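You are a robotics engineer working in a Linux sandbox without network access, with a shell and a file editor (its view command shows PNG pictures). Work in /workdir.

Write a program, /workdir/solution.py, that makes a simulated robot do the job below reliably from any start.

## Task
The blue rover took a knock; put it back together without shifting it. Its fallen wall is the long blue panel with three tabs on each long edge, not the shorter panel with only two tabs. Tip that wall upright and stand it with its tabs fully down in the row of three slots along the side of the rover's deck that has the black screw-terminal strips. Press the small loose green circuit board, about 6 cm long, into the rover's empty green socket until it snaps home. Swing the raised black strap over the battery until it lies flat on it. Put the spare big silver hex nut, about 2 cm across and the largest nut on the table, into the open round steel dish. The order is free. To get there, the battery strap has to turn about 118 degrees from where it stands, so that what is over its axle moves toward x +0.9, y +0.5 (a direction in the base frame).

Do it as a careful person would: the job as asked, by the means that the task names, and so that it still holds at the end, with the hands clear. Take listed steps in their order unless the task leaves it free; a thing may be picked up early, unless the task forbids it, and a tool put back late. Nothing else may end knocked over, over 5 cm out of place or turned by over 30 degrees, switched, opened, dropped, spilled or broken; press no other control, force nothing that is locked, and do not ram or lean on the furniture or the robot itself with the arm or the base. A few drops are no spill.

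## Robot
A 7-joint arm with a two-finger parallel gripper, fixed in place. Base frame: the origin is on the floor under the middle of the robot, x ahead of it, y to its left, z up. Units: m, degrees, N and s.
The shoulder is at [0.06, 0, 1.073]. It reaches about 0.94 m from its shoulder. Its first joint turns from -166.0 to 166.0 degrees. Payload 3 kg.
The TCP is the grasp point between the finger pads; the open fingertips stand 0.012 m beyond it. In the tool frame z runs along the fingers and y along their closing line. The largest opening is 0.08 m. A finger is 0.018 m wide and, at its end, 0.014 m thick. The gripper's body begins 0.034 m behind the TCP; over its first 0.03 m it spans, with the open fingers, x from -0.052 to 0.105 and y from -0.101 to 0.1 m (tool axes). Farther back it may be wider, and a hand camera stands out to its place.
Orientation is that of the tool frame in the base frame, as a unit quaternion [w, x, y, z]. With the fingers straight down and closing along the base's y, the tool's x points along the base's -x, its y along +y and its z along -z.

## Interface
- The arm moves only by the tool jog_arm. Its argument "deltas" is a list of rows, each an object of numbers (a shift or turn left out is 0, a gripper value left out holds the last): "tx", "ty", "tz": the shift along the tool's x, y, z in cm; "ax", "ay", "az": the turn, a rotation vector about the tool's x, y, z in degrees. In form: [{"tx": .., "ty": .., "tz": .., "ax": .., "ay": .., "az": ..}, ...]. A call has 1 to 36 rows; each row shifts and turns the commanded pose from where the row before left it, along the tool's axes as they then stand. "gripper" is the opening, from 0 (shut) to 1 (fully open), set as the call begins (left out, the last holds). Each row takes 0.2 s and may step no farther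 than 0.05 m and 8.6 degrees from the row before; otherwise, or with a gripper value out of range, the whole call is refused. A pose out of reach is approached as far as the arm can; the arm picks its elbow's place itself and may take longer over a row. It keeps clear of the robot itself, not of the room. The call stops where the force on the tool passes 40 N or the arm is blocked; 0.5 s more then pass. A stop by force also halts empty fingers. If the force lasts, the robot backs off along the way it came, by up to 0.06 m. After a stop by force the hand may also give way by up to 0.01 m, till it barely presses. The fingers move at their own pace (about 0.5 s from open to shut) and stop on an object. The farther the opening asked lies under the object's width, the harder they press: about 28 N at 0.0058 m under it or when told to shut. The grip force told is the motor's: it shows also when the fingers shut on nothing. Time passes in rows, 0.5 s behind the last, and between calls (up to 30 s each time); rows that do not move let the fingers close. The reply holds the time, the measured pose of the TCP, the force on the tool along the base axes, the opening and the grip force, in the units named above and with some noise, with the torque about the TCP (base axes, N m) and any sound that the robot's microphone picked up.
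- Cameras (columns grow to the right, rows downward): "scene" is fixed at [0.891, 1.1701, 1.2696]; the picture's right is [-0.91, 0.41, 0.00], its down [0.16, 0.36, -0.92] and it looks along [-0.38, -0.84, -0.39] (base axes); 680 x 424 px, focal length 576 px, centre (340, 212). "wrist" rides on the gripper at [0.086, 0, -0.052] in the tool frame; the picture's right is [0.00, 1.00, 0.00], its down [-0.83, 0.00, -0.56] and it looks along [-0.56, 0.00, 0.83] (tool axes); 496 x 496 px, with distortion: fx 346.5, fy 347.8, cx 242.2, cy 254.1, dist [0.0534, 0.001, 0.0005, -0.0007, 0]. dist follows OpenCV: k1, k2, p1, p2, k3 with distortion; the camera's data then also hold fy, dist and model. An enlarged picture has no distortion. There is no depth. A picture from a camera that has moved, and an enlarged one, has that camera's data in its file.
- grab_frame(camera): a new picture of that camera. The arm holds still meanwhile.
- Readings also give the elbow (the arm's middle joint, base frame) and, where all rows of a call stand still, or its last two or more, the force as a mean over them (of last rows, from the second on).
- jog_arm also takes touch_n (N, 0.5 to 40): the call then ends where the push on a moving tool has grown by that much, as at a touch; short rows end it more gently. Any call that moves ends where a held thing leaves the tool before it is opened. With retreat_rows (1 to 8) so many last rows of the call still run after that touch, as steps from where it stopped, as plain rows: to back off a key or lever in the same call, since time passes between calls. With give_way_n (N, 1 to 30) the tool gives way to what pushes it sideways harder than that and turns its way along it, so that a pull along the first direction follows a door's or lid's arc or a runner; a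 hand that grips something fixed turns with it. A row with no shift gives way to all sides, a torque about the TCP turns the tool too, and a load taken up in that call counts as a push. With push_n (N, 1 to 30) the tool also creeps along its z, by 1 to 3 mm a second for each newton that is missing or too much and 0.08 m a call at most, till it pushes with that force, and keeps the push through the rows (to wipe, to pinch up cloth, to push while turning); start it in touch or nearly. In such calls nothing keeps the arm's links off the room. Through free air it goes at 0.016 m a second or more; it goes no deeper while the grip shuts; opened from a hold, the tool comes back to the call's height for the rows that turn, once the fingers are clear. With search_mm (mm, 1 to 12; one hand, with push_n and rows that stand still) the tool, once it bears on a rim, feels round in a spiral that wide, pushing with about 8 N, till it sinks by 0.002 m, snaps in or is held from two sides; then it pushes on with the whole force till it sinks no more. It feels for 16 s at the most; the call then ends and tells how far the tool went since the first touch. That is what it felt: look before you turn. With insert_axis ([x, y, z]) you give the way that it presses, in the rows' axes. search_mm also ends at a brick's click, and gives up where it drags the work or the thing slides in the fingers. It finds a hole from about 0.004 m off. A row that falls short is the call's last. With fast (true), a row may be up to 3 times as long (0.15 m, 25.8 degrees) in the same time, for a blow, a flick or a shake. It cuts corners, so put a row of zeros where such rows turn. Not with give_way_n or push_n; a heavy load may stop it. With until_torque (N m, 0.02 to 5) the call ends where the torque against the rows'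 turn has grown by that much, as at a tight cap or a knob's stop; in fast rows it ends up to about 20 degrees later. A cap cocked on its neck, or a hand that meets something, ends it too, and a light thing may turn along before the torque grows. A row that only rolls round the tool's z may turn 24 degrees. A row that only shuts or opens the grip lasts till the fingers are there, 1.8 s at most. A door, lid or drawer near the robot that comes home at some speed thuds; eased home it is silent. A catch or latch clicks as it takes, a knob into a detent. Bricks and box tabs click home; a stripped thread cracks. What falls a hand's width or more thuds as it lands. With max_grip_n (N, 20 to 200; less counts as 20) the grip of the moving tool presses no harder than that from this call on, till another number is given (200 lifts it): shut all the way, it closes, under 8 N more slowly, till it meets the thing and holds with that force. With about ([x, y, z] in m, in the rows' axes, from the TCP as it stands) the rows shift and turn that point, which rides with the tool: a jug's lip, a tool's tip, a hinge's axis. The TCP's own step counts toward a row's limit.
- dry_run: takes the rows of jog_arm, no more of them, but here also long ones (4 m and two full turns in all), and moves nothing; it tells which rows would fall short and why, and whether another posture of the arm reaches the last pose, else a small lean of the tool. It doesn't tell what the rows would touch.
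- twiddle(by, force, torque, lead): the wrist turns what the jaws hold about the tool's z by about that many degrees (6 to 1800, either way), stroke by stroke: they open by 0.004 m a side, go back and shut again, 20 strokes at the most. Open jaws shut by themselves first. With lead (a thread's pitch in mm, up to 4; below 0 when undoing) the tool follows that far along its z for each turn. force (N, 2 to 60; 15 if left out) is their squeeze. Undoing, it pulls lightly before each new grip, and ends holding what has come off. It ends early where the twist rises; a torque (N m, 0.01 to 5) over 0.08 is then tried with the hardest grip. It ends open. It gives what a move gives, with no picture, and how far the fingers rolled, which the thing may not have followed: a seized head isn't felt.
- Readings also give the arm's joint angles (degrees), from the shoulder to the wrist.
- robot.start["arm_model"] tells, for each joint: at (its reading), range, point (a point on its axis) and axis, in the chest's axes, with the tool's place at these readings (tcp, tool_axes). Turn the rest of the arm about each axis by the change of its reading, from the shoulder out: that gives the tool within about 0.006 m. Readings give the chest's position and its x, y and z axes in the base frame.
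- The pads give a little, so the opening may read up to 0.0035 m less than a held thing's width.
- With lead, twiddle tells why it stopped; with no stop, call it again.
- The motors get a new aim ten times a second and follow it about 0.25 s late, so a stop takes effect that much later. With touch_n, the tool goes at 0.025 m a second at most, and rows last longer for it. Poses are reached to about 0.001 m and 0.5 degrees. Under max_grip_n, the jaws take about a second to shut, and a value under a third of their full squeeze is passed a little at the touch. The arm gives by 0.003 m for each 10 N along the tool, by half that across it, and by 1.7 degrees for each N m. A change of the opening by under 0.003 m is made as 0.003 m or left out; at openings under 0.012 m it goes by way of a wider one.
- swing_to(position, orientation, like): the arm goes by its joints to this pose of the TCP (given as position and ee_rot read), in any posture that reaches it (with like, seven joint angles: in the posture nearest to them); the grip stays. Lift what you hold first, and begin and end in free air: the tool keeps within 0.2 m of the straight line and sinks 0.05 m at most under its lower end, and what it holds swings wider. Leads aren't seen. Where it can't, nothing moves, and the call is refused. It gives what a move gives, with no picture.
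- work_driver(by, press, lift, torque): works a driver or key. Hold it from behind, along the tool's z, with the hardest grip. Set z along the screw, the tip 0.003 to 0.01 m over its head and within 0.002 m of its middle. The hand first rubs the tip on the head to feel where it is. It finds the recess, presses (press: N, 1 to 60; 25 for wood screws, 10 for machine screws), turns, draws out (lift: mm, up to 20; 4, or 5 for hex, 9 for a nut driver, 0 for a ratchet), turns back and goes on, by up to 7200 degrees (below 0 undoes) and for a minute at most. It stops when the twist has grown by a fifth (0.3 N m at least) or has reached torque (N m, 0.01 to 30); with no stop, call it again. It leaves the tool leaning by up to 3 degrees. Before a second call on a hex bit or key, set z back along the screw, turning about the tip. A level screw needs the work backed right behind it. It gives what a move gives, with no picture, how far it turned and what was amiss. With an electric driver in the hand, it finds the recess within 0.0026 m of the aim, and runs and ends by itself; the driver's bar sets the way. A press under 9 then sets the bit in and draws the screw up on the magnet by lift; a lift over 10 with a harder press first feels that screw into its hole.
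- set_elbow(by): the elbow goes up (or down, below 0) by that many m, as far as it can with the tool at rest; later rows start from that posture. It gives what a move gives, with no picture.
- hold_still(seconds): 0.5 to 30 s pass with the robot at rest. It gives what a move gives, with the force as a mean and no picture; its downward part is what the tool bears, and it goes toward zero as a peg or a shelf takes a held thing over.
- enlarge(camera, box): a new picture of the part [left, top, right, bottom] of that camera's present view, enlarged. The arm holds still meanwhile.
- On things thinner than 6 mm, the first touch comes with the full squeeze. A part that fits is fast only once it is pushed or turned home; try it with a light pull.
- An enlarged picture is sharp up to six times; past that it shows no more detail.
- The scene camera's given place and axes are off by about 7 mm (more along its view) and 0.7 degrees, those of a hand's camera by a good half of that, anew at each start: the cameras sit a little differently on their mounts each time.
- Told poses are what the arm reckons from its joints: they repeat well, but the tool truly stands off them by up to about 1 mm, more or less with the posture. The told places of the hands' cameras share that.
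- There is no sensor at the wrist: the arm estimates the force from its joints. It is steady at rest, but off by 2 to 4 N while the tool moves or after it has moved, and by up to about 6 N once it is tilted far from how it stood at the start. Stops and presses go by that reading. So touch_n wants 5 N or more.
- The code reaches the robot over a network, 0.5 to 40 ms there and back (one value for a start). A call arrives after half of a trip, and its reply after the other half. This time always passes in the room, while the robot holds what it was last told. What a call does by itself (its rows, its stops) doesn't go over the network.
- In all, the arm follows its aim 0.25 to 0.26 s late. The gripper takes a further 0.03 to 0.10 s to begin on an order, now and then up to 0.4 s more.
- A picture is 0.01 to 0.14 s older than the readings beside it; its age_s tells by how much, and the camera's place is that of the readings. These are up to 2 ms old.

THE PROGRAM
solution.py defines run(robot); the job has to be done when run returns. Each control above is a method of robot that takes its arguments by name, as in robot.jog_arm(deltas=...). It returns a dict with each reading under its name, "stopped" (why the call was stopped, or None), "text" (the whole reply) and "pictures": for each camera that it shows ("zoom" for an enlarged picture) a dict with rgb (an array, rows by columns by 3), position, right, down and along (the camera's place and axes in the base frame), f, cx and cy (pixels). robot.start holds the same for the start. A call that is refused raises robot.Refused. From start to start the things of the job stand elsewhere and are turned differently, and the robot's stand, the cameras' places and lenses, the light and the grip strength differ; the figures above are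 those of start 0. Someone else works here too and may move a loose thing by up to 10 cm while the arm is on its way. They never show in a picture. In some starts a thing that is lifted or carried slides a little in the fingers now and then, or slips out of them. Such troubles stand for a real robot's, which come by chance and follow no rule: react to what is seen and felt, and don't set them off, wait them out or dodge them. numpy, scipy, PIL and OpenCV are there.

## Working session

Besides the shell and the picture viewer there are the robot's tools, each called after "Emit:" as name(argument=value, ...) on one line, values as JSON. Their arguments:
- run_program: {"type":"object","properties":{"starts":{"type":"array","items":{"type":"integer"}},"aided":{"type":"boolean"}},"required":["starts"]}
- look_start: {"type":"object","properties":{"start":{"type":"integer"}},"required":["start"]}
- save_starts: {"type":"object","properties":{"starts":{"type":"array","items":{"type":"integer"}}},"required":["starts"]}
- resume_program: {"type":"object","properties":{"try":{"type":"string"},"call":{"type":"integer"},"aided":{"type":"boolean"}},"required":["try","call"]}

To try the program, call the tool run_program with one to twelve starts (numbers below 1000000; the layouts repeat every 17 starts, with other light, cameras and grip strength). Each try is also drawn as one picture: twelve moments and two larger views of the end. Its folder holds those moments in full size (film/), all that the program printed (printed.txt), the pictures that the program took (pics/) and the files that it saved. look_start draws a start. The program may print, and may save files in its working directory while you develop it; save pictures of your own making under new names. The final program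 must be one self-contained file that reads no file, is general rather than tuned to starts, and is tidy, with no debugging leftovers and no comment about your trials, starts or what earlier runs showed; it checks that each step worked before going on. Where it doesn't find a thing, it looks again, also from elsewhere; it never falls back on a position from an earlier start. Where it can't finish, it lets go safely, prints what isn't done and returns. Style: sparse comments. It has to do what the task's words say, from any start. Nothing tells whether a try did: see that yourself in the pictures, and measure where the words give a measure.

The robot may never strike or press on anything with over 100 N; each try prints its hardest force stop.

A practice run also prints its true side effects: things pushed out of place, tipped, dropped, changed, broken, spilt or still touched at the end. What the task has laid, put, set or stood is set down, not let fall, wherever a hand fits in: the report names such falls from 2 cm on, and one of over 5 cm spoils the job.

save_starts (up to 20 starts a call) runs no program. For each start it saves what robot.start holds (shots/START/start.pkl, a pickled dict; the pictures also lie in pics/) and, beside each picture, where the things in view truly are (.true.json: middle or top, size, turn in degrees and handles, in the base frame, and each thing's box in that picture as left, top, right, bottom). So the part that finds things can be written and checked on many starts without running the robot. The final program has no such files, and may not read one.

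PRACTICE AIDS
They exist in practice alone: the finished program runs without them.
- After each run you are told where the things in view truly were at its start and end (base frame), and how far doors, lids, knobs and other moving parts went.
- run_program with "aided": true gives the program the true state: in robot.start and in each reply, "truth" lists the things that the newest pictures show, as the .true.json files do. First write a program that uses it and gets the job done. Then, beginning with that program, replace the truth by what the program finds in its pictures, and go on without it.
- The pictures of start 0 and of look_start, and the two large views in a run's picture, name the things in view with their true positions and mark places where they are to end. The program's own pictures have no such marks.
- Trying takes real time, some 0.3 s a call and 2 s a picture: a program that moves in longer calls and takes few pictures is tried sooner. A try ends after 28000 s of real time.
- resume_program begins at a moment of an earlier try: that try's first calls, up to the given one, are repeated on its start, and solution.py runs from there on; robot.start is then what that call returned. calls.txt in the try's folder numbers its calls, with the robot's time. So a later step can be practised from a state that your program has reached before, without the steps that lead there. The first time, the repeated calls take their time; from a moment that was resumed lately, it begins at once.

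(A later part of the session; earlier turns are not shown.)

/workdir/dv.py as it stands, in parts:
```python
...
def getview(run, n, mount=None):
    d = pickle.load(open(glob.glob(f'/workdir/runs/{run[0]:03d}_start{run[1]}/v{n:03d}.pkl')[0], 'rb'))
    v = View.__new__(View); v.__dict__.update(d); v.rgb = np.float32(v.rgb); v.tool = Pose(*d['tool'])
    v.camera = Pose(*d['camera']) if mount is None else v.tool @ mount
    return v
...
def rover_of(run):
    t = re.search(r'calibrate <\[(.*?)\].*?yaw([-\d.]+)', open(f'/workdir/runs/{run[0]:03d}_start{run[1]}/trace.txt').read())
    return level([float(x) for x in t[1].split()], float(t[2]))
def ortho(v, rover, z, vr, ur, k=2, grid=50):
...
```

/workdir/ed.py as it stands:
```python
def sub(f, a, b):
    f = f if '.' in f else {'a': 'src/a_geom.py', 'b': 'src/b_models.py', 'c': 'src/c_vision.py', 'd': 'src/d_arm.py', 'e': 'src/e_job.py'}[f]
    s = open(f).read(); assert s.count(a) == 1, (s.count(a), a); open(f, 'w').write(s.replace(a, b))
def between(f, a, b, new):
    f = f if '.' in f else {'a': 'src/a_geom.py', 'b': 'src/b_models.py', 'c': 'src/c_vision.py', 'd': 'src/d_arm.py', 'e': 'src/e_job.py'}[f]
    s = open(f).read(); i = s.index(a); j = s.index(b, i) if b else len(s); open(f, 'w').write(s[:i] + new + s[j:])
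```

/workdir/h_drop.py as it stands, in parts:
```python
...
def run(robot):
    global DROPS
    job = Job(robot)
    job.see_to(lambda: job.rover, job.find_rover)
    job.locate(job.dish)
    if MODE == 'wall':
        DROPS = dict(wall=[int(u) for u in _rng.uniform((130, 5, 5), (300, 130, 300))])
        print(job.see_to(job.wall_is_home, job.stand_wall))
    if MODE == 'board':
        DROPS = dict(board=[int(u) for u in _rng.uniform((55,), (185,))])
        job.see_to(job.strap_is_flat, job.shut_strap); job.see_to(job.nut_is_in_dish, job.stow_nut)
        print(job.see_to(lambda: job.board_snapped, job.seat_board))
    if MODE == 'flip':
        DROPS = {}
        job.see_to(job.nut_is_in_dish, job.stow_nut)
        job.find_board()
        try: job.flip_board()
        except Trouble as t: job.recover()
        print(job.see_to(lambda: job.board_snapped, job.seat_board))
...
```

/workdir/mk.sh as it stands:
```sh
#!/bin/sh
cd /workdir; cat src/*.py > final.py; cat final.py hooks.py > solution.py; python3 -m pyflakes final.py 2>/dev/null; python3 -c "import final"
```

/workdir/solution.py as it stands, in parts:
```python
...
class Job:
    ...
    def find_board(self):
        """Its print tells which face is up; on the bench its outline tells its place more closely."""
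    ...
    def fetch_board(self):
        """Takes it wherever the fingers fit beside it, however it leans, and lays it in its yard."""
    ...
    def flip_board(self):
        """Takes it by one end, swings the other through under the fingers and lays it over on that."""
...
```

Emit:
run_program(starts=[0,2,4,6,7,8], aided=true)

```text
start 0: the program ran to its end; ended at 591 s after 624 calls; force stops 0; side effects: module tipped; picture: runs/039_start0/film.png
truly, at the start (base frame, m): slotted wall panel middle [0.269, 0.518, 0.746], turned -60.0 degrees; far deck slots top [0.508, 0.282, 0.812], turned 120.0 degrees; rover chassis middle [0.574, 0.429, 0.805], turned 120.0 degrees; battery strap middle [0.61, 0.269, 0.88], turned to 120.0 degrees (shut -3.0, open 170.0); nut middle [0.403, 0.615, 0.744], turned 135.0 degrees; steel parts dish middle [0.322, 0.7, 0.752], turned -138.0 degrees; work lamp switch middle [0.113, 0.585, 0.774], slid to 0.008 (shut 0.0, open 0.008); work lamp cord middle [0.077, 0.701, 0.754]
truly, at the end (base frame, m): slotted wall panel middle [0.269, 0.518, 0.746], turned -60.0 degrees; rover chassis middle [0.576, 0.43, 0.805], turned 120.0 degrees; battery strap middle [0.651, 0.293, 0.852], turned to -0.4 degrees (shut -3.0, open 170.0); nut middle [0.321, 0.701, 0.751], turned 135.0 degrees; steel parts dish middle [0.322, 0.7, 0.752], turned -138.0 degrees; controller module middle [0.61, 0.403, 0.848], turned 133.0 degrees; reverse switch middle [0.589, 0.39, 0.837], slid to 0.0 (shut 0.0, open 0.003); light switch middle [0.586, 0.389, 0.837], slid to 0.0 (shut 0.0, open 0.003); test button middle [0.578, 0.405, 0.835], slid to -0.0 (shut 0.0, open 0.001); caster nut middle [0.602, 0.426,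 0.827], turned 120.0 degrees; caster nut middle [0.554, 0.398, 0.827], turned 120.0 degrees; rover battery middle [0.636, 0.307, 0.839], turned 120.0 degrees; timber stand middle [0.63, 0.321, 0.776], turned 120.0 degrees; drive wheel middle [0.764, 0.329, 0.778], turned to 0.0 degrees (shut 0.0, open 360.0); zip bag middle [0.777, 0.49, 0.742], its own corners [[0.822, 0.506, 0.74], [0.789, 0.536, 0.74], [0.732, 0.473, 0.74], [0.763, 0.444, 0.74]], 100% lying open; cutting bit card middle [0.735, 0.538, 0.743], turned 136.0 degrees
truly, parts that move: battery strap turns from -3 (shut) to 170 (open) degrees: 120 at the start, -0.6 to 120 on the way, -0.4 at the end; work lamp switch slides from 0 (shut) to 8 (open) mm: 8 at the start, 8 to 8 on the way, 8 at the end; drive wheel turns from 0 (shut) to 360 (open) degrees: 0 at the start, 0 to 0 on the way, 0 at the end; drive wheel turns from 0 (shut) to 360 (open) degrees: 0 at the start, 0 to 0 on the way, 0 at the end; drive wheel turns from 0 (shut) to 360 (open) degrees: 0 at the start, 0 to 0 on the way, 0 at the end; test button slides from 0 (shut) to 1 (open) mm: -0 at the start, -0 to -0 on the way, -0 at the end; brass wool slides from 0 (shut) to 11 (open) mm: -0 at the start, -0 to -0 on the way, -0 at the end; reverse switch slides from 0 (shut) to 3 (open) mm: 0 at the start, 0 to 0 on the way, 0 at the end
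lay_board [ 75.2 258.6 -84.2] z [0. 0. 1.]
T: forced drop of board at 67 [172.  60.  65.]
 board True [147.7  57.2  21.2] z [-0.36  0.12  0.92] true (array([146.2,  56.9,  23.8]), 108, 51)
fetch_board [147.7  57.2  21.2] z [-0.36  0.12  0.92]
T: something is in the way at the board [148.  58.  42.]
 board True [147.2  56.8  21.6] z [-0.36  0.14  0.92] true (array([147.1,  56.4,  23.8]), 107, 52)
fetch_board [147.2  56.8  21.6] z [-0.36  0.14  0.92]
T: something is in the way at the board [147.  44.  40.]
 board True [148.3  56.7  20.5] z [-0.38  0.09  0.92] true (array([146.6,  55.5,  23.8]), 107, 52)
fetch_board [148.3  56.7  20.5] z [-0.38  0.09  0.92]
T: something is in the way at the board [150.  36.  39.]
 board True [149.6  55.9  18.6] z [-0.38  0.05  0.92] true (array([146.6,  55.5,  23.8]), 106, 52)
fetch_board [149.6  55.9  18.6] z [-0.38  0.05  0.92]
T: something is in the way at the board [149.  68.  55.]
 board True [151.2  55.5  19.5] z [-0.37  0.2   0.91] true (array([148.8,  55.4,  23.8]), 105, 52)
fetch_board [151.2  55.5  19.5] z [-0.37  0.2   0.91]
T: something is in the way at the board [152.  55.  42.]
 board True [149.1  54.9  22.1] z [-0.33  0.09  0.94] true (array([148.3,  54.5,  23.8]), 104, 53)
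fetch_board [149.1  54.9  22.1] z [-0.33  0.09  0.94]
T: something is in the way at the board [150.  43.  40.]
something is in the way at the board

start 2: the program ran to its end; ended at 207 s after 166 calls; force stops 0; side effects: none; picture: runs/039_start2/film.png
truly, at the start (base frame, m): slotted wall panel middle [0.198, 0.518, 0.746], turned -60.0 degrees; rover chassis middle [0.504, 0.429, 0.805], turned 120.0 degrees; battery strap middle [0.54, 0.269, 0.88], turned to 120.0 degrees (shut -3.0, open 170.0); nut middle [0.332, 0.615, 0.744], turned 135.0 degrees; steel parts dish middle [0.283, 0.72, 0.752], turned -36.0 degrees; motor nut middle [0.517, 0.214, 0.827], turned 120.0 degrees; motor nut middle [0.503, 0.241, 0.827], turned 120.0 degrees; motor nut middle [0.54, 0.226, 0.827], turned 120.0 degrees; motor nut middle [0.524, 0.254, 0.827], turned 120.0 degrees; drive wheel middle [0.484, 0.212, 0.778], turned to 0.0 degrees (shut 0.0, open 360.0); balance board middle [0.59, 0.032, 0.744], turned 135.0 degrees; balance wire middle [0.622, 0.156, 0.798]; balance wire middle [0.625, 0.157, 0.799]; balance wire middle [0.627, 0.158, 0.798]; balance wire middle [0.63, 0.16, 0.798]; balance board lead middle [0.624, 0.003, 0.746]
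truly, at the end (base frame, m): slotted wall panel middle [0.198, 0.518, 0.746], turned -60.0 degrees; rover chassis middle [0.504, 0.429, 0.805], turned 120.0 degrees; battery strap middle [0.58, 0.293, 0.852], turned to -0.4 degrees (shut -3.0, open 170.0); nut middle [0.282, 0.719, 0.751], turned 135.0 degrees; steel parts dish middle [0.283, 0.72, 0.752], turned -36.0 degrees; controller module middle [0.57, 0.411, 0.849], turned 121.0 degrees; reverse switch middle [0.517, 0.39, 0.837], slid to 0.0 (shut 0.0, open 0.003); caster nut middle [0.531, 0.425, 0.827], turned 120.0 degrees; light switch middle [0.514, 0.388, 0.837], slid to 0.0 (shut 0.0, open 0.003); test button middle [0.506, 0.404, 0.835], slid to -0.0 (shut 0.0, open 0.001); caster nut middle [0.482, 0.397, 0.827], turned 120.0 degrees; rover battery middle [0.565, 0.307, 0.839], turned 120.0 degrees; motor nut middle [0.661, 0.329, 0.827], turned 120.0 degrees; timber stand middle [0.559, 0.321, 0.776], turned 120.0 degrees; motor nut middle [0.524, 0.254, 0.827], turned 120.0 degrees; drive wheel middle [0.693, 0.33, 0.778], turned to 0.0 degrees (shut 0.0, open 360.0)
truly, parts that move: battery strap turns from -3 (shut) to 170 (open) degrees: 120 at the start, -0.4 to 120 on the way, -0.4 at the end; drive wheel turns from 0 (shut) to 360 (open) degrees: 0 at the start, 0 to 0 on the way, 0 at the end; test button slides from 0 (shut) to 1 (open) mm: -0 at the start, -0 to -0 on the way, -0 at the end; brass wool slides from 0 (shut) to 11 (open) mm: -0 at the start, -0 to -0 on the way, -0 at the end; work lamp switch slides from 0 (shut) to 8 (open) mm: 8 at the start, 8 to 8 on the way, 8 at the end; reverse switch slides from 0 (shut) to 3 (open) mm: 0 at the start, 0 to 0 on the way, 0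 at the end; light switch slides from 0 (shut) to 3 (open) mm: 0 at the start, 0 to 0 on the way, 0 at the end
lay_board [ 78.9 258.3 -84.2] z [0. 0. 1.]
T: a move ended early (stopped in row 6: the held thing left the tool; th [ 79. 257.  -1.]
 board True [ 78.8 257.8 -83.8] z [0.01 0.   1.  ] true (array([ 79. , 258.1, -83.3]), 106, 0)
lay_board [ 78.5 257.6 -84.2] z [0. 0. 1.]
 board True [179.5  45.7  23.2] z [ 0.02 -0.    1.  ] true (array([179.7,  46.1,  24.7]), 91, 0)
None

start 4: the program ran to its end; ended at 430 s after 726 calls; force stops 0; side effects: module tipped; picture: runs/039_start4/film.png
truly, at the start (base frame, m): slotted wall panel middle [0.269, 0.447, 0.746], turned -60.0 degrees; rover chassis middle [0.574, 0.358, 0.805], turned 120.0 degrees; battery strap middle [0.61, 0.198, 0.88], turned to 120.0 degrees (shut -3.0, open 170.0); nut middle [0.403, 0.544, 0.744], turned 135.0 degrees; steel parts dish middle [0.324, 0.622, 0.752], turned 137.0 degrees; motor nut middle [0.587, 0.143, 0.827], turned 120.0 degrees; motor nut middle [0.611, 0.155, 0.827], turned 120.0 degrees; motor nut middle [0.573, 0.17, 0.827], turned 120.0 degrees; motor nut middle [0.595, 0.183, 0.827], turned 120.0 degrees; drive wheel middle [0.555, 0.142, 0.778], turned to 0.0 degrees (shut 0.0, open 360.0); balance wire middle [0.693, 0.085, 0.798]; balance wire middle [0.696, 0.086, 0.799]; balance wire middle [0.698, 0.088, 0.798]; balance wire middle [0.701, 0.089, 0.798]; rover battery middle [0.636, 0.236, 0.839], turned 120.0 degrees; balance board middle [0.661, -0.039, 0.744], turned 135.0 degrees
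truly, at the end (base frame, m): slotted wall panel middle [0.269, 0.447, 0.746], turned -60.0 degrees; far deck slots top [0.508, 0.211, 0.812], turned 120.0 degrees; rover chassis middle [0.574, 0.358, 0.805], turned 120.0 degrees; battery strap middle [0.651, 0.222, 0.852], turned to -0.4 degrees (shut -3.0, open 170.0); nut middle [0.323, 0.619, 0.751], turned 135.0 degrees; steel parts dish middle [0.324, 0.622, 0.752], turned 137.0 degrees; caster nut middle [0.553, 0.326, 0.827], turned 120.0 degrees; caster nut middle [0.601, 0.354, 0.827], turned 120.0 degrees; controller module middle [0.536, 0.425, 0.742], turned -134.0 degrees; rover battery middle [0.636, 0.236, 0.839], turned 120.0 degrees; timber stand middle [0.63, 0.251, 0.776], turned 120.0 degrees; motor nut middle [0.708, 0.245, 0.827], turned 120.0 degrees; motor nut middle [0.732, 0.258, 0.827], turned 120.0 degrees; mandrel card middle [0.713, 0.511, 0.742], turned 136.0 degrees; motor nut middle [0.724, 0.218, 0.827], turned 120.0 degrees; cutting bit card middle [0.735, 0.468, 0.743], turned 136.0 degrees
truly, parts that move: battery strap turns from -3 (shut) to 170 (open) degrees: 120 at the start, -0.4 to 120 on the way, -0.4 at the end; drive wheel turns from 0 (shut) to 360 (open) degrees: 0 at the start, 0 to 0 on the way, 0 at the end; test button slides from 0 (shut) to 1 (open) mm: -0 at the start, -0 to -0 on the way, -0 at the end; brass wool slides from 0 (shut) to 11 (open) mm: -0 at the start, -0 to -0 on the way, -0 at the end; work lamp switch slides from 0 (shut) to 8 (open) mm: 8 at the start, 8 to 8 on the way, 8 at the end; reverse switch slides from 0 (shut) to 3 (open) mm: 0 at the start, 0 to 0 on the way, 0 at the end; light switch slides from 0 (shut) to 3 (open) mm: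 0 at the start, 0 to 0 on the way, 0 at the end; glue gun trigger slides from 0 (shut) to 8 (open) mm: -0 at the start, -0 to -0 on the way, -0 at the end
lay_board [ 79.7 258.3 -84.2] z [0. 0. 1.]
T: forced drop of board at 172 [122. 166.  65.]
 board False [122.1 166.5  53.8] z [-0.  0.  1.] true (array([132.9, 170.9, -83. ]), -164, 179)
drag_board [131.9 170.2 -84.2] z [ 0. -0. -1.]
T: there is no way to the board [ 85. 196. 223.]
 board False [131.9 170.2 -84.2] z [ 0. -0. -1.] true (array([132.9, 170.9, -83. ]), -164, 179)
drag_board [132.3 170.6 -84.2] z [ 0. -0. -1.]
T: there is no way to the board [ 96. 199. 223.]
 board False [132.3 170.6 -84.2] z [ 0. -0. -1.] true (array([132.9, 170.9, -83. ]), -164, 179)
drag_board [132.3 170.  -84.2] z [ 0. -0. -1.]
T: there is no way to the board [ 96. 200. 222.]
 board False [132.3 170.  -84.2] z [ 0. -0. -1.] true (array([132.9, 170.9, -83. ]), -164, 179)
drag_board [132.5 170.3 -84.2] z [ 0. -0. -1.]
T: there is no way to the board [ 96. 199. 223.]
 board False [132.5 170.3 -84.2] z [ 0. -0. -1.] true (array([132.9, 170.9, -83. ]), -164, 179)
drag_board [131.9 170.8 -84.2] z [ 0. -0. -1.]
T: there is no way to the board [ 97. 200. 223.]
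 board False [131.9 170.8 -84.2] z [ 0. -0. -1.] true (array([132.9, 170.9, -83. ]), -164, 179)
drag_board [132.  169.4 -84.2] z [ 0. -0. -1.]
T: there is no way to the board [ 95. 200. 224.]
there is no way to the board

start 6: the program ran to its end; ended at 257 s after 205 calls; force stops 0; side effects: none; picture: runs/039_start6/film.png
truly, at the start (base frame, m): slotted wall panel middle [0.269, 0.447, 0.746], turned -60.0 degrees; far deck slots top [0.508, 0.211, 0.812], turned 120.0 degrees; rover chassis middle [0.574, 0.358, 0.805], turned 120.0 degrees; battery strap middle [0.61, 0.198, 0.88], turned to 120.0 degrees (shut -3.0, open 170.0); nut middle [0.403, 0.544, 0.744], turned 135.0 degrees; steel parts dish middle [0.34, 0.633, 0.752], turned 50.0 degrees; rover battery middle [0.636, 0.236, 0.839], turned 120.0 degrees; motor nut middle [0.573, 0.17, 0.827], turned 120.0 degrees; motor nut middle [0.595, 0.183, 0.827], turned 120.0 degrees; motor nut middle [0.587, 0.143, 0.827], turned 120.0 degrees; motor nut middle [0.611, 0.155, 0.827], turned 120.0 degrees; timber stand middle [0.63, 0.251, 0.776], turned 120.0 degrees; drive wheel middle [0.555, 0.142, 0.778], turned to 0.0 degrees (shut 0.0, open 360.0); motor nut middle [0.708, 0.245, 0.827], turned 120.0 degrees; motor nut middle [0.732, 0.258, 0.827], turned 120.0 degrees; motor nut middle [0.724, 0.218, 0.827], turned 120.0 degrees
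truly, at the end (base frame, m): slotted wall panel middle [0.269, 0.447, 0.746], turned -60.0 degrees; rover chassis middle [0.574, 0.358, 0.805], turned 120.0 degrees; battery strap middle [0.651, 0.222, 0.852], turned to -0.4 degrees (shut -3.0, open 170.0); nut middle [0.34, 0.631, 0.751], turned 135.0 degrees; steel parts dish middle [0.34, 0.633, 0.752], turned 50.0 degrees; controller module middle [0.64, 0.341, 0.849], turned 120.0 degrees; reverse switch middle [0.588, 0.319, 0.837], slid to 0.0 (shut 0.0, open 0.003); caster nut middle [0.601, 0.354, 0.827], turned 120.0 degrees; light switch middle [0.585, 0.317, 0.837], slid to 0.0 (shut 0.0, open 0.003); test button middle [0.577, 0.333, 0.835], slid to -0.0 (shut 0.0, open 0.001); caster nut middle [0.553, 0.326, 0.827], turned 120.0 degrees; rover battery middle [0.636, 0.236, 0.839], turned 120.0 degrees; motor nut middle [0.732, 0.258, 0.827], turned 120.0 degrees; timber stand middle [0.63, 0.251, 0.776], turned 120.0 degrees; motor nut middle [0.595, 0.183, 0.827], turned 120.0 degrees; drive wheel middle [0.764, 0.259, 0.778], turned to 0.0 degrees (shut 0.0, open 360.0)
truly, parts that move: battery strap turns from -3 (shut) to 170 (open) degrees: 120 at the start, -0.4 to 120 on the way, -0.4 at the end; drive wheel turns from 0 (shut) to 360 (open) degrees: 0 at the start, 0 to 0 on the way, 0 at the end; test button slides from 0 (shut) to 1 (open) mm: -0 at the start, -0 to -0 on the way, -0 at the end; brass wool slides from 0 (shut) to 11 (open) mm: -0 at the start, -0 to -0 on the way, -0 at the end; work lamp switch slides from 0 (shut) to 8 (open) mm: 8 at the start, 8 to 8 on the way, 8 at the end; reverse switch slides from 0 (shut) to 3 (open) mm: 0 at the start, 0 to 0 on the way, 0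 at the end; light switch slides from 0 (shut) to 3 (open) mm: 0 at the start, 0 to 0 on the way, 0 at the end; glue gun trigger slides from 0 (shut) to 8 (open) mm: -0 at the start, -0 to -0 on the way, -0 at the end
lay_board [ 81.6 259.5 -84.2] z [0. 0. 1.]
T: forced drop of board at 181 [118. 174.  65.]
 board True [110.6 186.8 -83.9] z [ 0.01 -0.01  1.  ] true (array([110.9, 186. , -83.3]), 103, 0)
drag_board [110.1 187.  -84.2] z [0. 0. 1.]
 board True [ 87.9 273.8 -83.7] z [0.01 0.   1.  ] true (array([ 88. , 272.8, -83.3]), 104, 0)
lay_board [ 87.6 273.9 -84.2] z [0. 0. 1.]
 board True [178.6  45.9  23.8] z [ 0.02 -0.01  1.  ] true (array([179.1,  44.3,  24.7]), 89, 0)
None

start 7: the program ran to its end; ended at 322 s after 290 calls; force stops 0; side effects: none; picture: runs/039_start7/film.png
truly, at the start (base frame, m): slotted wall panel middle [0.198, 0.447, 0.746], turned -60.0 degrees; far deck slots top [0.438, 0.211, 0.812], turned 120.0 degrees; rover chassis middle [0.504, 0.358, 0.805], turned 120.0 degrees; battery strap middle [0.54, 0.198, 0.88], turned to 120.0 degrees (shut -3.0, open 170.0); nut middle [0.332, 0.544, 0.744], turned 135.0 degrees; steel parts dish middle [0.238, 0.606, 0.752], turned -43.0 degrees; motor nut middle [0.503, 0.17, 0.827], turned 120.0 degrees; motor nut middle [0.517, 0.143, 0.827], turned 120.0 degrees; motor nut middle [0.524, 0.183, 0.827], turned 120.0 degrees; motor nut middle [0.54, 0.155, 0.827], turned 120.0 degrees; rover battery middle [0.565, 0.236, 0.839], turned 120.0 degrees; drive wheel middle [0.484, 0.142, 0.778], turned to 0.0 degrees (shut 0.0, open 360.0); caster nut middle [0.482, 0.326, 0.827], turned 120.0 degrees; balance wire middle [0.622, 0.085, 0.798]; motor nut middle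 [0.637, 0.245, 0.827], turned 120.0 degrees; balance wire middle [0.625, 0.086, 0.799]
truly, at the end (base frame, m): slotted wall panel middle [0.198, 0.447, 0.746], turned -60.0 degrees; rover chassis middle [0.506, 0.359, 0.805], turned 119.0 degrees; battery strap middle [0.581, 0.222, 0.852], turned to -0.4 degrees (shut -3.0, open 170.0); nut middle [0.239, 0.608, 0.751], turned 135.0 degrees; steel parts dish middle [0.238, 0.606, 0.752], turned -43.0 degrees; controller module middle [0.513, 0.397, 0.831], turned 92.0 degrees; test button middle [0.508, 0.334, 0.835], slid to -0.0 (shut 0.0, open 0.001); reverse switch middle [0.519, 0.32, 0.837], slid to -0.0 (shut 0.0, open 0.003); light switch middle [0.516, 0.318, 0.837], slid to 0.0 (shut 0.0, open 0.003); caster nut middle [0.484, 0.327, 0.827], turned 119.0 degrees; rover battery middle [0.566, 0.236, 0.839], turned 119.0 degrees; timber stand middle [0.559, 0.251, 0.776], turned 120.0 degrees; mandrel card middle [0.642, 0.511, 0.742], turned 136.0 degrees; cutting bit card middle [0.664, 0.468, 0.743], turned 136.0 degrees; zip bag middle [0.706, 0.419, 0.742], its own corners [[0.751, 0.436, 0.74], [0.718, 0.465, 0.74], [0.661, 0.402, 0.74], [0.693, 0.374, 0.74]], 100% lying open; drive wheel middle [0.694, 0.258, 0.778], turned to 0.0 degrees (shut 0.0, open 360.0)
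truly, parts that move: battery strap turns from -3 (shut) to 170 (open) degrees: 120 at the start, -0.4 to 120 on the way, -0.4 at the end; drive wheel turns from 0 (shut) to 360 (open) degrees: 0 at the start, 0 to 0 on the way, 0 at the end; test button slides from 0 (shut) to 1 (open) mm: -0 at the start, -0 to -0 on the way, -0 at the end; work lamp switch slides from 0 (shut) to 8 (open) mm: 8 at the start, 8 to 8 on the way, 8 at the end; tape hook slides from 0 (shut) to 58 (open) mm: -0 at the start, -0 to -0 on the way, -0 at the end; brass wool slides from 0 (shut) to 11 (open) mm: -0 at the start, -0 to -0 on the way, -0 at the end; reverse switch slides from 0 (shut) to 3 (open) mm: 0 at the start, 0 to 0 on the way, -0 at the end; light switch slides from 0 (shut) to 3 (open) mm: 0 at the start, 0 to 0 on the way, 0 at the end
lay_board [ 78.5 259.  -84.2] z [0. 0. 1.]
T: forced drop of board at 109 [151. 102.  65.]
 board True [148.6 124.6  12.2] z [0.53 0.07 0.84] true (array([149.8, 124.4,  13.5]), 64, 31)
fetch_board [148.6 124.6  12.2] z [0.53 0.07 0.84]
T: something is in the way at the board [149. 125.  34.]
 board True [151.9 124.4  11.6] z [0.48 0.08 0.87] true (array([152. , 124.2,  13.5]), 64, 27)
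fetch_board [151.9 124.4  11.6] z [0.48 0.08 0.87]
T: something is in the way at the board [146. 114.  43.]
 board True [158.2 122.4   5.7] z [0.06 0.15 0.99] true (array([158.5, 121.5,   6.5]), 63, 9)
fetch_board [158.2 122.4   5.7] z [0.06 0.15 0.99]
T: something is in the way at the board [149. 104.  44.]
 board True [158.6 122.4   4.9] z [0.04 0.14 0.99] true (array([158.5, 121.5,   6.5]), 63, 9)
fetch_board [158.6 122.4   4.9] z [0.04 0.14 0.99]
T: something is in the way at the board [164. 133.  29.]
 board True [158.6 122.4   5. ] z [0.03 0.16 0.99] true (array([159. , 122.4,   6.5]), 63, 10)
fetch_board [158.6 122.4   5. ] z [0.03 0.16 0.99]
T: something is in the way at the board [159. 122.  36.]
 board True [158.7 122.4   5.2] z [0.03 0.15 0.99] true (array([159. , 122.4,   6.5]), 62, 10)
fetch_board [158.7 122.4   5.2] z [0.03 0.15 0.99]
T: something is in the way at the board [153. 112.  44.]
something is in the way at the board

start 8: the program ran to its end; ended at 575 s after 882 calls; force stops 0; side effects: module tipped; picture: runs/039_start8/film.png
truly, at the start (base frame, m): slotted wall panel middle [0.198, 0.447, 0.746], turned -60.0 degrees; far deck slots top [0.438, 0.211, 0.812], turned 120.0 degrees; rover chassis middle [0.504, 0.358, 0.805], turned 120.0 degrees; battery strap middle [0.54, 0.198, 0.88], turned to 120.0 degrees (shut -3.0, open 170.0); nut middle [0.332, 0.544, 0.744], turned 135.0 degrees; steel parts dish middle [0.279, 0.637, 0.752], turned -135.0 degrees; caster nut middle [0.482, 0.326, 0.827], turned 120.0 degrees; rover battery middle [0.565, 0.236, 0.839], turned 120.0 degrees; motor nut middle [0.524, 0.183, 0.827], turned 120.0 degrees; motor nut middle [0.503, 0.17, 0.827], turned 120.0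 degrees; motor nut middle [0.54, 0.155, 0.827], turned 120.0 degrees; motor nut middle [0.517, 0.143, 0.827], turned 120.0 degrees; timber stand middle [0.559, 0.251, 0.776], turned 120.0 degrees; motor nut middle [0.637, 0.245, 0.827], turned 120.0 degrees; motor nut middle [0.661, 0.258, 0.827], turned 120.0 degrees; motor nut middle [0.653, 0.218, 0.827], turned 120.0 degrees
truly, at the end (base frame, m): slotted wall panel middle [0.198, 0.447, 0.746], turned -60.0 degrees; far deck slots top [0.438, 0.211, 0.812], turned 120.0 degrees; rover chassis middle [0.504, 0.358, 0.805], turned 120.0 degrees; battery strap middle [0.58, 0.222, 0.852], turned to -0.4 degrees (shut -3.0, open 170.0); nut middle [0.279, 0.636, 0.751], turned 135.0 degrees; steel parts dish middle [0.279, 0.637, 0.752], turned -135.0 degrees; battery return lead middle [0.675, 0.095, 0.796]; battery power lead middle [0.666, 0.089, 0.799]; main switch middle [0.845, 0.081, 0.774], slid to 0.0 (shut 0.0, open 0.01); start button middle [0.704, -0.057, 0.788], slid to -0.0 (shut 0.0, open 0.002); balance wire middle [0.63, 0.089, 0.798]; charger mode switch middle [0.733, -0.087, 0.789], slid to 0.0 (shut 0.0, open 0.01); balance wire middle [0.627, 0.088, 0.798]; balance wire middle [0.625, 0.086, 0.799]; cell button middle [0.822, -0.005, 0.759], slid to -0.0 (shut 0.0, open 0.002); balance wire middle [0.622, 0.085, 0.798]
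truly, parts that move: battery strap turns from -3 (shut) to 170 (open) degrees: 120 at the start, -0.4 to 120 on the way, -0.4 at the end; test button slides from 0 (shut) to 1 (open) mm: -0 at the start, -0 to -0 on the way, -0 at the end; brass wool slides from 0 (shut) to 11 (open) mm: -0 at the start, -0 to -0 on the way, -0 at the end; drive wheel turns from 0 (shut) to 360 (open) degrees: 0 at the start, 0 to 0 on the way, 0 at the end; work lamp switch slides from 0 (shut) to 8 (open) mm: 8 at the start, 8 to 8 on the way, 8 at the end; reverse switch slides from 0 (shut) to 3 (open) mm: 0 at the start, 0 to 0 on the way, 0 at the end; light switch slides from 0 (shut) to 3 (open) mm: 0 at the start, 0 to 0 on the way, 0 at the end; glue gun trigger slides from 0 (shut) to 8 (open) mm: -0 at the start, -0 to -0 on the way, -0 at the end
lay_board [ 81.9 259.4 -84.2] z [0. 0. 1.]
T: forced drop of board at 69 [171.  62.  66.]
 board False [170.5  61.9  54. ] z [ 0.   -0.01  1.  ] true (array([141. ,  88.2,  22.1]), 95, 68)
T: the board was not found [ 208. -315.  214.]
 board False [170.5  61.9  54. ] z [ 0.   -0.01  1.  ] true (array([141. ,  88.2,  22.1]), 95, 68)
T: the board was not found [ 208. -315.  212.]
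 board False [170.5  61.9  54. ] z [ 0.   -0.01  1.  ] true (array([141. ,  88.2,  22.1]), 95, 68)
T: the board was not found [ 208. -316.  214.]
 board False [170.5  61.9  54. ] z [ 0.   -0.01  1.  ] true (array([141. ,  88.2,  22.1]), 95, 68)
T: the board was not found [ 208. -316.  213.]
 board False [170.5  61.9  54. ] z [ 0.   -0.01  1.  ] true (array([141. ,  88.2,  22.1]), 95, 68)
T: the board was not found [ 207. -317.  213.]
 board False [170.5  61.9  54. ] z [ 0.   -0.01  1.  ] true (array([141. ,  88.2,  22.1]), 95, 68)
T: the board was not found [ 208. -315.  214.]
the board was not found
```

```bash
cd /workdir && python3 -c "
from dv import *
r=(39,2); rv=rover_of(r)
v=getview(r,0); cv2.imwrite('v/m.png', ortho(v,rv,10,(-70,300),(-170,260),k=2.6))
"
```

```text
(no output)
```

View /workdir/v/m.png

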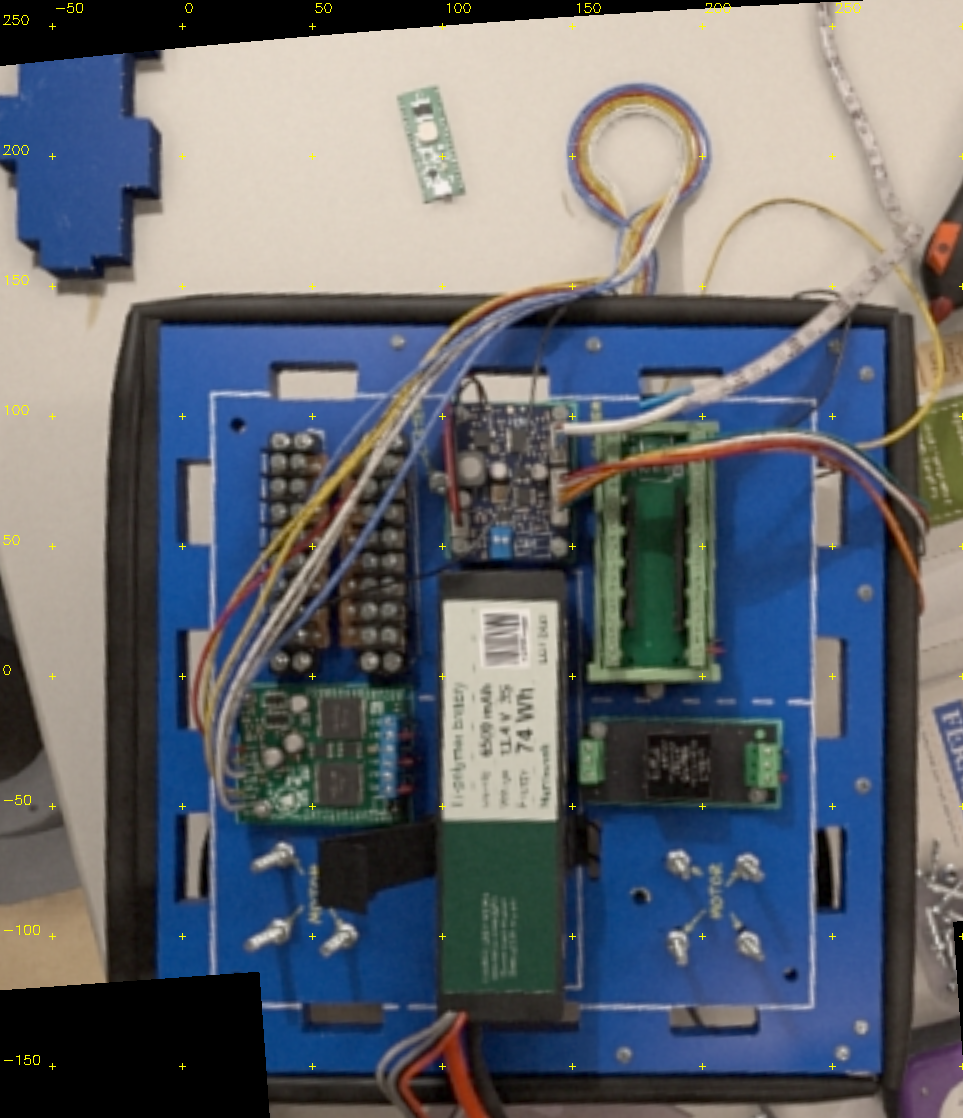

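```bash
cd /workdir && python3 - <<'E'
from ed import *
sub('h_drop.py', "        try: job.flip_board()\n", "        try: job.fetch_board(); job.find_board(); job.flip_board()\n")
E
./mk.sh && cat h_drop.py >> solution.py; echo "MODE='flip'; TRIES=7" >> solution.py
```

```text
(no output)
```

Emit:
run_program(starts=[4,7,10,13], aided=true)

```text
start 4: the program ran to its end; ended at 343 s after 308 calls; force stops 0; side effects: none; picture: runs/040_start4/film.png
truly, at the start (base frame, m): slotted wall panel middle [0.269, 0.447, 0.746], turned -60.0 degrees; rover chassis middle [0.574, 0.358, 0.805], turned 120.0 degrees; battery strap middle [0.61, 0.198, 0.88], turned to 120.0 degrees (shut -3.0, open 170.0); nut middle [0.403, 0.544, 0.744], turned 135.0 degrees; steel parts dish middle [0.324, 0.622, 0.752], turned 137.0 degrees; motor nut middle [0.587, 0.143, 0.827], turned 120.0 degrees; motor nut middle [0.611, 0.155, 0.827], turned 120.0 degrees; motor nut middle [0.573, 0.17, 0.827], turned 120.0 degrees; motor nut middle [0.595, 0.183, 0.827], turned 120.0 degrees; drive wheel middle [0.555, 0.142, 0.778], turned to 0.0 degrees (shut 0.0, open 360.0); balance wire middle [0.693, 0.085, 0.798]; balance wire middle [0.696, 0.086, 0.799]; balance wire middle [0.698, 0.088, 0.798]; balance wire middle [0.701, 0.089, 0.798]; rover battery middle [0.636, 0.236, 0.839], turned 120.0 degrees; balance board middle [0.661, -0.039, 0.744], turned 135.0 degrees
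truly, at the end (base frame, m): slotted wall panel middle [0.269, 0.447, 0.746], turned -60.0 degrees; rover chassis middle [0.574, 0.358, 0.805], turned 120.0 degrees; battery strap middle [0.61, 0.199, 0.88], turned to 120.1 degrees (shut -3.0, open 170.0); nut middle [0.324, 0.622, 0.751], turned 135.0 degrees; steel parts dish middle [0.324, 0.622, 0.752], turned 137.0 degrees; controller module middle [0.64, 0.341, 0.849], turned 120.0 degrees; reverse switch middle [0.588, 0.319, 0.837], slid to 0.0 (shut 0.0, open 0.003); caster nut middle [0.601, 0.354, 0.827], turned 120.0 degrees; light switch middle [0.585, 0.317, 0.837], slid to 0.0 (shut 0.0, open 0.003); test button middle [0.577, 0.333, 0.835], slid to -0.0 (shut 0.0, open 0.001); caster nut middle [0.553, 0.326, 0.827], turned 120.0 degrees; rover battery middle [0.636, 0.236, 0.839], turned 120.0 degrees; motor nut middle [0.732, 0.258, 0.827], turned 120.0 degrees; timber stand middle [0.63, 0.251, 0.776], turned 120.0 degrees; motor nut middle [0.747, 0.232, 0.827], turned 120.0 degrees; motor nut middle [0.595, 0.183, 0.827], turned 120.0 degrees
truly, parts that move: battery strap turns from -3 (shut) to 170 (open) degrees: 120 at the start, 120 to 120.1 on the way, 120.1 at the end; drive wheel turns from 0 (shut) to 360 (open) degrees: 0 at the start, 0 to 0 on the way, 0 at the end; test button slides from 0 (shut) to 1 (open) mm: -0 at the start, -0 to -0 on the way, -0 at the end; brass wool slides from 0 (shut) to 11 (open) mm: -0 at the start, -0 to -0 on the way, -0 at the end; work lamp switch slides from 0 (shut) to 8 (open) mm: 8 at the start, 8 to 8 on the way, 8 at the end; glue gun trigger slides from 0 (shut) to 8 (open) mm: -0 at the start, -0 to -0 on the way, -0 at the end; glue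 gun switch slides from 0 (shut) to 8 (open) mm: 0 at the start, 0 to 0 on the way, 0 at the end; reverse switch slides from 0 (shut) to 3 (open) mm: 0 at the start, 0 to 0 on the way, 0 at the end
fetch_board [ 81.2 258.8 -84.2] z [0. 0. 1.]
 board True [ 81.1 289.7 -83.7] z [0.   0.02 1.  ] true (array([ 82. , 289.7, -82.5]), -181, 0)
flip_board [ 81.2 289.9 -84.2] z [0. 0. 1.]
 board False [ 25.  288.8 -89.2] z [-0.68  0.    0.73] true (array([ 65.4, 289.1, -82.5]), -182, 179)
flip_board [ 65.4 289.  -84.2] z [-0. -0. -1.]
 board True [ 63.8 288.7 -83.1] z [0.01 0.03 1.  ] true (array([ 64.5, 289.6, -82.5]), -181, 0)
lay_board [ 64.  289.2 -84.2] z [0. 0. 1.]
 board True [179.7  44.7  22.9] z [ 0.01 -0.    1.  ] true (array([179.9,  44.7,  25.5]), 89, 0)
None

start 7: the program ran to its end; ended at 535 s after 857 calls; force stops 0; side effects: module tipped; picture: runs/040_start7/film.png
truly, at the start (base frame, m): slotted wall panel middle [0.198, 0.447, 0.746], turned -60.0 degrees; far deck slots top [0.438, 0.211, 0.812], turned 120.0 degrees; rover chassis middle [0.504, 0.358, 0.805], turned 120.0 degrees; battery strap middle [0.54, 0.198, 0.88], turned to 120.0 degrees (shut -3.0, open 170.0); nut middle [0.332, 0.544, 0.744], turned 135.0 degrees; steel parts dish middle [0.238, 0.606, 0.752], turned -43.0 degrees; motor nut middle [0.503, 0.17, 0.827], turned 120.0 degrees; motor nut middle [0.517, 0.143, 0.827], turned 120.0 degrees; motor nut middle [0.524, 0.183, 0.827], turned 120.0 degrees; motor nut middle [0.54, 0.155, 0.827], turned 120.0 degrees; rover battery middle [0.565, 0.236, 0.839], turned 120.0 degrees; drive wheel middle [0.484, 0.142, 0.778], turned to 0.0 degrees (shut 0.0, open 360.0); caster nut middle [0.482,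 0.326, 0.827], turned 120.0 degrees; balance wire middle [0.622, 0.085, 0.798]; motor nut middle [0.637, 0.245, 0.827], turned 120.0 degrees; balance wire middle [0.625, 0.086, 0.799]
truly, at the end (base frame, m): slotted wall panel middle [0.198, 0.447, 0.746], turned -60.0 degrees; rover chassis middle [0.504, 0.358, 0.805], turned 120.0 degrees; battery strap middle [0.54, 0.198, 0.88], turned to 120.0 degrees (shut -3.0, open 170.0); nut middle [0.239, 0.604, 0.751], turned 135.0 degrees; steel parts dish middle [0.238, 0.606, 0.752], turned -43.0 degrees; controller module middle [0.364, 0.484, 0.742], turned -142.0 degrees; caster nut middle [0.482, 0.326, 0.827], turned 120.0 degrees; test button middle [0.506, 0.333, 0.835], slid to -0.0 (shut 0.0, open 0.001); caster nut middle [0.53, 0.354, 0.827], turned 120.0 degrees; wire offcut middle [0.308, 0.716, 0.741], turned -116.0 degrees; work lamp switch middle [0.042, 0.515, 0.774], slid to 0.008 (shut 0.0, open 0.008); nail brush middle [0.226, 0.735, 0.757], turned -155.0 degrees; alcohol pad tin middle [0.113, 0.651, 0.749], turned 135.0 degrees; rover battery middle [0.565, 0.236, 0.839], turned 120.0 degrees; timber stand middle [0.559, 0.251, 0.776], turned 120.0 degrees; wire offcut middle [0.486, 0.715, 0.741], turned 100.0 degrees
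truly, parts that move: battery strap turns from -3 (shut) to 170 (open) degrees: 120 at the start, 120 to 120 on the way, 120 at the end; drive wheel turns from 0 (shut) to 360 (open) degrees: 0 at the start, 0 to 0 on the way, 0 at the end; test button slides from 0 (shut) to 1 (open) mm: -0 at the start, -0 to -0 on the way, -0 at the end; work lamp switch slides from 0 (shut) to 8 (open) mm: 8 at the start, 8 to 8 on the way, 8 at the end; brass wool slides from 0 (shut) to 11 (open) mm: -0 at the start, -0 to -0 on the way, -0 at the end; glue gun trigger slides from 0 (shut) to 8 (open) mm: -0 at the start, -0 to -0 on the way, -0 at the end; reverse switch slides from 0 (shut) to 3 (open) mm: 0 at the start, 0 to 0 on the way, 0 at the end; light switch slides from 0 (shut) to 3 (open) mm: 0 at the start, 0 to 0 on the way, 0 at the end
fetch_board [ 80.5 259.6 -84.2] z [0. 0. 1.]
 board True [ 81.9 284.8 -84.6] z [0.01 0.05 1.  ] true (array([ 82.1, 284.2, -82.9]), -180, 0)
flip_board [ 81.4 285.1 -84.2] z [0. 0. 1.]
 board False [ 24.4 284.3 -90.1] z [-0.69  0.    0.73] true (array([ 64.6, 284.1, -82.9]), -182, 179)
flip_board [ 64.5 284.  -84.2] z [-0. -0. -1.]
T: the board is not in the fingers [ 42. 286. -64.]
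 board False [ 63.5 284.7 -65.2] z [-0.  0. -1.] true (array([ 75.5, 273. , -82.9]), -173, 179)
flip_board [ 75.8 273.9 -84.2] z [ 0. -0. -1.]
T: there is no way to the board [ 23. 303. 210.]
 board False [ 75.8 273.9 -84.2] z [ 0. -0. -1.] true (array([ 75.5, 273. , -82.9]), -173, 179)
flip_board [ 75.3 272.8 -84.2] z [ 0. -0. -1.]
T: there is no way to the board [ 36. 293. 210.]
 board False [ 75.3 272.8 -84.2] z [ 0. -0. -1.] true (array([ 75.5, 273. , -82.9]), -173, 179)
flip_board [ 75.3 273.  -84.2] z [ 0. -0. -1.]
T: there is no way to the board [ 36. 292. 210.]
 board False [ 75.3 273.  -84.2] z [ 0. -0. -1.] true (array([ 75.5, 273. , -82.9]), -173, 179)
flip_board [ 75.4 272.7 -84.2] z [ 0. -0. -1.]
T: there is no way to the board [ 36. 292. 210.]
 board False [ 75.4 272.7 -84.2] z [ 0. -0. -1.] true (array([ 75.5, 273. , -82.9]), -173, 179)
flip_board [ 75.5 273.1 -84.2] z [ 0. -0. -1.]
T: there is no way to the board [ 35. 292. 210.]
 board False [ 75.5 273.1 -84.2] z [ 0. -0. -1.] true (array([ 75.5, 273. , -82.9]), -173, 179)
flip_board [ 75.6 272.5 -84.2] z [ 0. -0. -1.]
T: there is no way to the board [ 36. 292. 210.]
there is no way to the board

start 10: the program ran to its end; ended at 407 s after 350 calls; force stops 0; side effects: none; picture: runs/040_start10/film.png
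truly, at the start (base frame, m): slotted wall panel middle [0.234, 0.482, 0.746], turned -60.0 degrees; far deck slots top [0.473, 0.246, 0.812], turned 120.0 degrees; rover chassis middle [0.539, 0.393, 0.805], turned 120.0 degrees; battery strap middle [0.575, 0.234, 0.88], turned to 120.0 degrees (shut -3.0, open 170.0); nut middle [0.368, 0.58, 0.744], turned 135.0 degrees; steel parts dish middle [0.302, 0.681, 0.752], turned 46.0 degrees; work lamp switch middle [0.078, 0.55, 0.774], slid to 0.008 (shut 0.0, open 0.008); work lamp plug middle [-0.037, 0.677, 0.782], turned 135.0 degrees; work lamp cord middle [0.041, 0.665, 0.754]; alcohol pad tin middle [0.148, 0.686, 0.749], turned 135.0 degrees
truly, at the end (base frame, m): slotted wall panel middle [0.234, 0.482, 0.746], turned -60.0 degrees; rover chassis middle [0.536, 0.392, 0.805], turned 121.0 degrees; battery strap middle [0.576, 0.233, 0.88], turned to 120.5 degrees (shut -3.0, open 170.0); nut middle [0.303, 0.681, 0.751], turned 135.0 degrees; steel parts dish middle [0.302, 0.681, 0.752], turned 46.0 degrees; controller module middle [0.603, 0.376, 0.849], turned 122.0 degrees; reverse switch middle [0.55, 0.353, 0.837], slid to 0.0 (shut 0.0, open 0.003); caster nut middle [0.563, 0.388, 0.827], turned 121.0 degrees; light switch middle [0.548, 0.351, 0.837], slid to 0.0 (shut 0.0, open 0.003); test button middle [0.539, 0.367, 0.835], slid to -0.0 (shut 0.0, open 0.001); caster nut middle [0.516, 0.359, 0.827], turned 121.0 degrees; rover battery middle [0.6, 0.271, 0.839], turned 121.0 degrees; motor nut middle [0.696, 0.295, 0.827], turned 121.0 degrees; timber stand middle [0.595, 0.286, 0.776], turned 120.0 degrees; motor nut middle [0.712, 0.269, 0.827], turned 121.0 degrees; motor nut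 middle [0.56, 0.217, 0.827], turned 121.0 degrees
truly, parts that move: battery strap turns from -3 (shut) to 170 (open) degrees: 120 at the start, 120 to 120.5 on the way, 120.5 at the end; work lamp switch slides from 0 (shut) to 8 (open) mm: 8 at the start, 8 to 8 on the way, 8 at the end; drive wheel turns from 0 (shut) to 360 (open) degrees: 0 at the start, 0 to 0 on the way, 0 at the end; drive wheel turns from 0 (shut) to 360 (open) degrees: 0 at the start, 0 to 0 on the way, 0 at the end; test button slides from 0 (shut) to 1 (open) mm: -0 at the start, -0 to -0 on the way, -0 at the end; brass wool slides from 0 (shut) to 11 (open) mm: -0 at the start, -0 to -0 on the way, -0 at the end; glue gun switch slides from 0 (shut) to 8 (open) mm: 0 at the start, 0 to 0 on the way, 0 at the end; glue gun trigger slides from 0 (shut) to 8 (open) mm: -0 at the start, -0 to -0 on the way, -0 at the end
fetch_board [ 76.9 258.  -84.2] z [0. 0. 1.]
 board True [ 76.8 287.4 -84.9] z [0.01 0.03 1.  ] true (array([ 77.1, 287.4, -83.2]), -180, 0)
flip_board [ 76.4 287.5 -84.2] z [0. 0. 1.]
T: a move ended early (stopped in row 5: the held thing left the tool; th [ 53. 288. -18.]
 board True [ 72.5 288.7 -84. ] z [0.   0.01 1.  ] true (array([ 73.1, 288.5, -83.2]), -175, 0)
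lay_board [ 72.3 288.5 -84.2] z [0. 0. 1.]
T: a move ended early (stopped in row 26: the held thing left the tool; t [157.  99.  65.]
 board True [172.9 137.9   0.9] z [ 0.01 -0.01  1.  ] true (array([173. , 137.9,   1.8]), 92, 0)
fetch_board [172.9 137.9   0.9] z [ 0.01 -0.01  1.  ]
T: something is in the way at the board [173. 138.  25.]
 board True [171.3 138.1   1.1] z [ 0.01 -0.    1.  ] true (array([170.7, 138.1,   1.8]), 92, 0)
fetch_board [171.3 138.1   1.1] z [ 0.01 -0.    1.  ]
T: something is in the way at the board [171. 152.  22.]
 board True [169.9 138.6   1.2] z [ 0.   -0.01  1.  ] true (array([169.9, 138.6,   1.8]), 93, 0)
fetch_board [169.9 138.6   1.2] z [ 0.   -0.01  1.  ]
T: something is in the way at the board [170. 160.  19.]
 board True [169.  138.5   0.6] z [ 0.01 -0.    1.  ] true (array([168.5, 138.2,   1.8]), 93, 0)
fetch_board [169.  138.5   0.6] z [ 0.01 -0.    1.  ]
 board True [ 64.1 288.6 -83.8] z [0.01 0.   1.  ] true (array([ 64.2, 289.1, -83.2]), -180, 0)
lay_board [ 64.  288.2 -84.2] z [0. 0. 1.]
 board True [176.6  46.6  22.9] z [ 0.01 -0.01  1.  ] true (array([176.6,  46.7,  24.8]), 92, 0)
None

start 13: the program ran to its end; ended at 334 s after 312 calls; force stops 0; side effects: none; picture: runs/040_start13/film.png
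truly, at the start (base frame, m): slotted wall panel middle [0.269, 0.518, 0.746], turned -60.0 degrees; far deck slots top [0.508, 0.282, 0.812], turned 120.0 degrees; rover chassis middle [0.574, 0.429, 0.805], turned 120.0 degrees; battery strap middle [0.61, 0.269, 0.88], turned to 120.0 degrees (shut -3.0, open 170.0); nut middle [0.403, 0.615, 0.744], turned 135.0 degrees; steel parts dish middle [0.403, 0.728, 0.752], turned 135.0 degrees; controller module middle [0.446, 0.544, 0.742], turned 135.0 degrees; work lamp switch middle [0.113, 0.585, 0.774], slid to 0.008 (shut 0.0, open 0.008); rover battery middle [0.636, 0.307, 0.839], turned 120.0 degrees; motor nut middle [0.595, 0.254, 0.827], turned 120.0 degrees; motor nut middle [0.587, 0.214, 0.827], turned 120.0 degrees; timber stand middle [0.63, 0.321, 0.776], turned 120.0 degrees; motor nut middle [0.611, 0.226, 0.827], turned 120.0 degrees; drive wheel middle [0.555, 0.212, 0.778], turned to 0.0 degrees (shut 0.0, open 360.0); alcohol pad tin middle [0.184, 0.721, 0.749], turned 135.0 degrees
truly, at the end (base frame, m): slotted wall panel middle [0.269, 0.518, 0.746], turned -60.0 degrees; rover chassis middle [0.574, 0.429, 0.805], turned 120.0 degrees; battery strap middle [0.61, 0.269, 0.88], turned to 120.1 degrees (shut -3.0, open 170.0); nut middle [0.403, 0.73, 0.751], turned 125.0 degrees; steel parts dish middle [0.403, 0.729, 0.752], turned 135.0 degrees; controller module middle [0.64, 0.411, 0.849], turned 120.0 degrees; reverse switch middle [0.588, 0.39, 0.837], slid to 0.0 (shut 0.0, open 0.003); caster nut middle [0.601, 0.425, 0.827], turned 120.0 degrees; light switch middle [0.585, 0.388, 0.837], slid to 0.0 (shut 0.0, open 0.003); test button middle [0.577, 0.404, 0.835], slid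 to -0.0 (shut 0.0, open 0.001); caster nut middle [0.553, 0.397, 0.827], turned 120.0 degrees; rover battery middle [0.636, 0.307, 0.839], turned 120.0 degrees; motor nut middle [0.732, 0.329, 0.827], turned 120.0 degrees; timber stand middle [0.63, 0.321, 0.776], turned 120.0 degrees; motor nut middle [0.595, 0.254, 0.827], turned 120.0 degrees; drive wheel middle [0.764, 0.33, 0.778], turned to 0.0 degrees (shut 0.0, open 360.0)
truly, parts that move: battery strap turns from -3 (shut) to 170 (open) degrees: 120 at the start, 120 to 120.1 on the way, 120.1 at the end; work lamp switch slides from 0 (shut) to 8 (open) mm: 8 at the start, 8 to 8 on the way, 8 at the end; drive wheel turns from 0 (shut) to 360 (open) degrees: 0 at the start, 0 to 0 on the way, 0 at the end; test button slides from 0 (shut) to 1 (open) mm: -0 at the start, -0 to -0 on the way, -0 at the end; glue gun trigger slides from 0 (shut) to 8 (open) mm: -0 at the start, -0 to -0 on the way, -0 at the end; brass wool slides from 0 (shut) to 11 (open) mm: -0 at the start, -0 to -0 on the way, -0 at the end; reverse switch slides from 0 (shut) to 3 (open) mm: 0 at the start, 0 to 0 on the way, 0 at the end; light switch slides from 0 (shut) to 3 (open) mm: 0 at the start, 0 to 0 on the way, 0 at the end
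fetch_board [ 77.2 258.3 -84.2] z [0. 0. 1.]
 board True [ 77.5 287.8 -84.4] z [-0.01  0.06  1.  ] true (array([ 77.7, 286.9, -83.3]), -180, 0)
flip_board [ 76.9 288.1 -84.2] z [0. 0. 1.]
 board False [ 22.4 287.8 -89.6] z [-0.69 -0.01  0.73] true (array([ 62.9, 287.4, -83.3]), -181, 179)
flip_board [ 62.5 287.5 -84.2] z [-0. -0. -1.]
 board True [ 58.5 287.7 -83.9] z [-0.    0.02  1.  ] true (array([ 59.3, 287.1, -83.3]), -179, 0)
lay_board [ 58.5 287.8 -84.2] z [0. 0. 1.]
 board True [178.8  45.4  22.9] z [0.02 0.   1.  ] true (array([178.4,  44.3,  24.7]), 90, 0)
None
```

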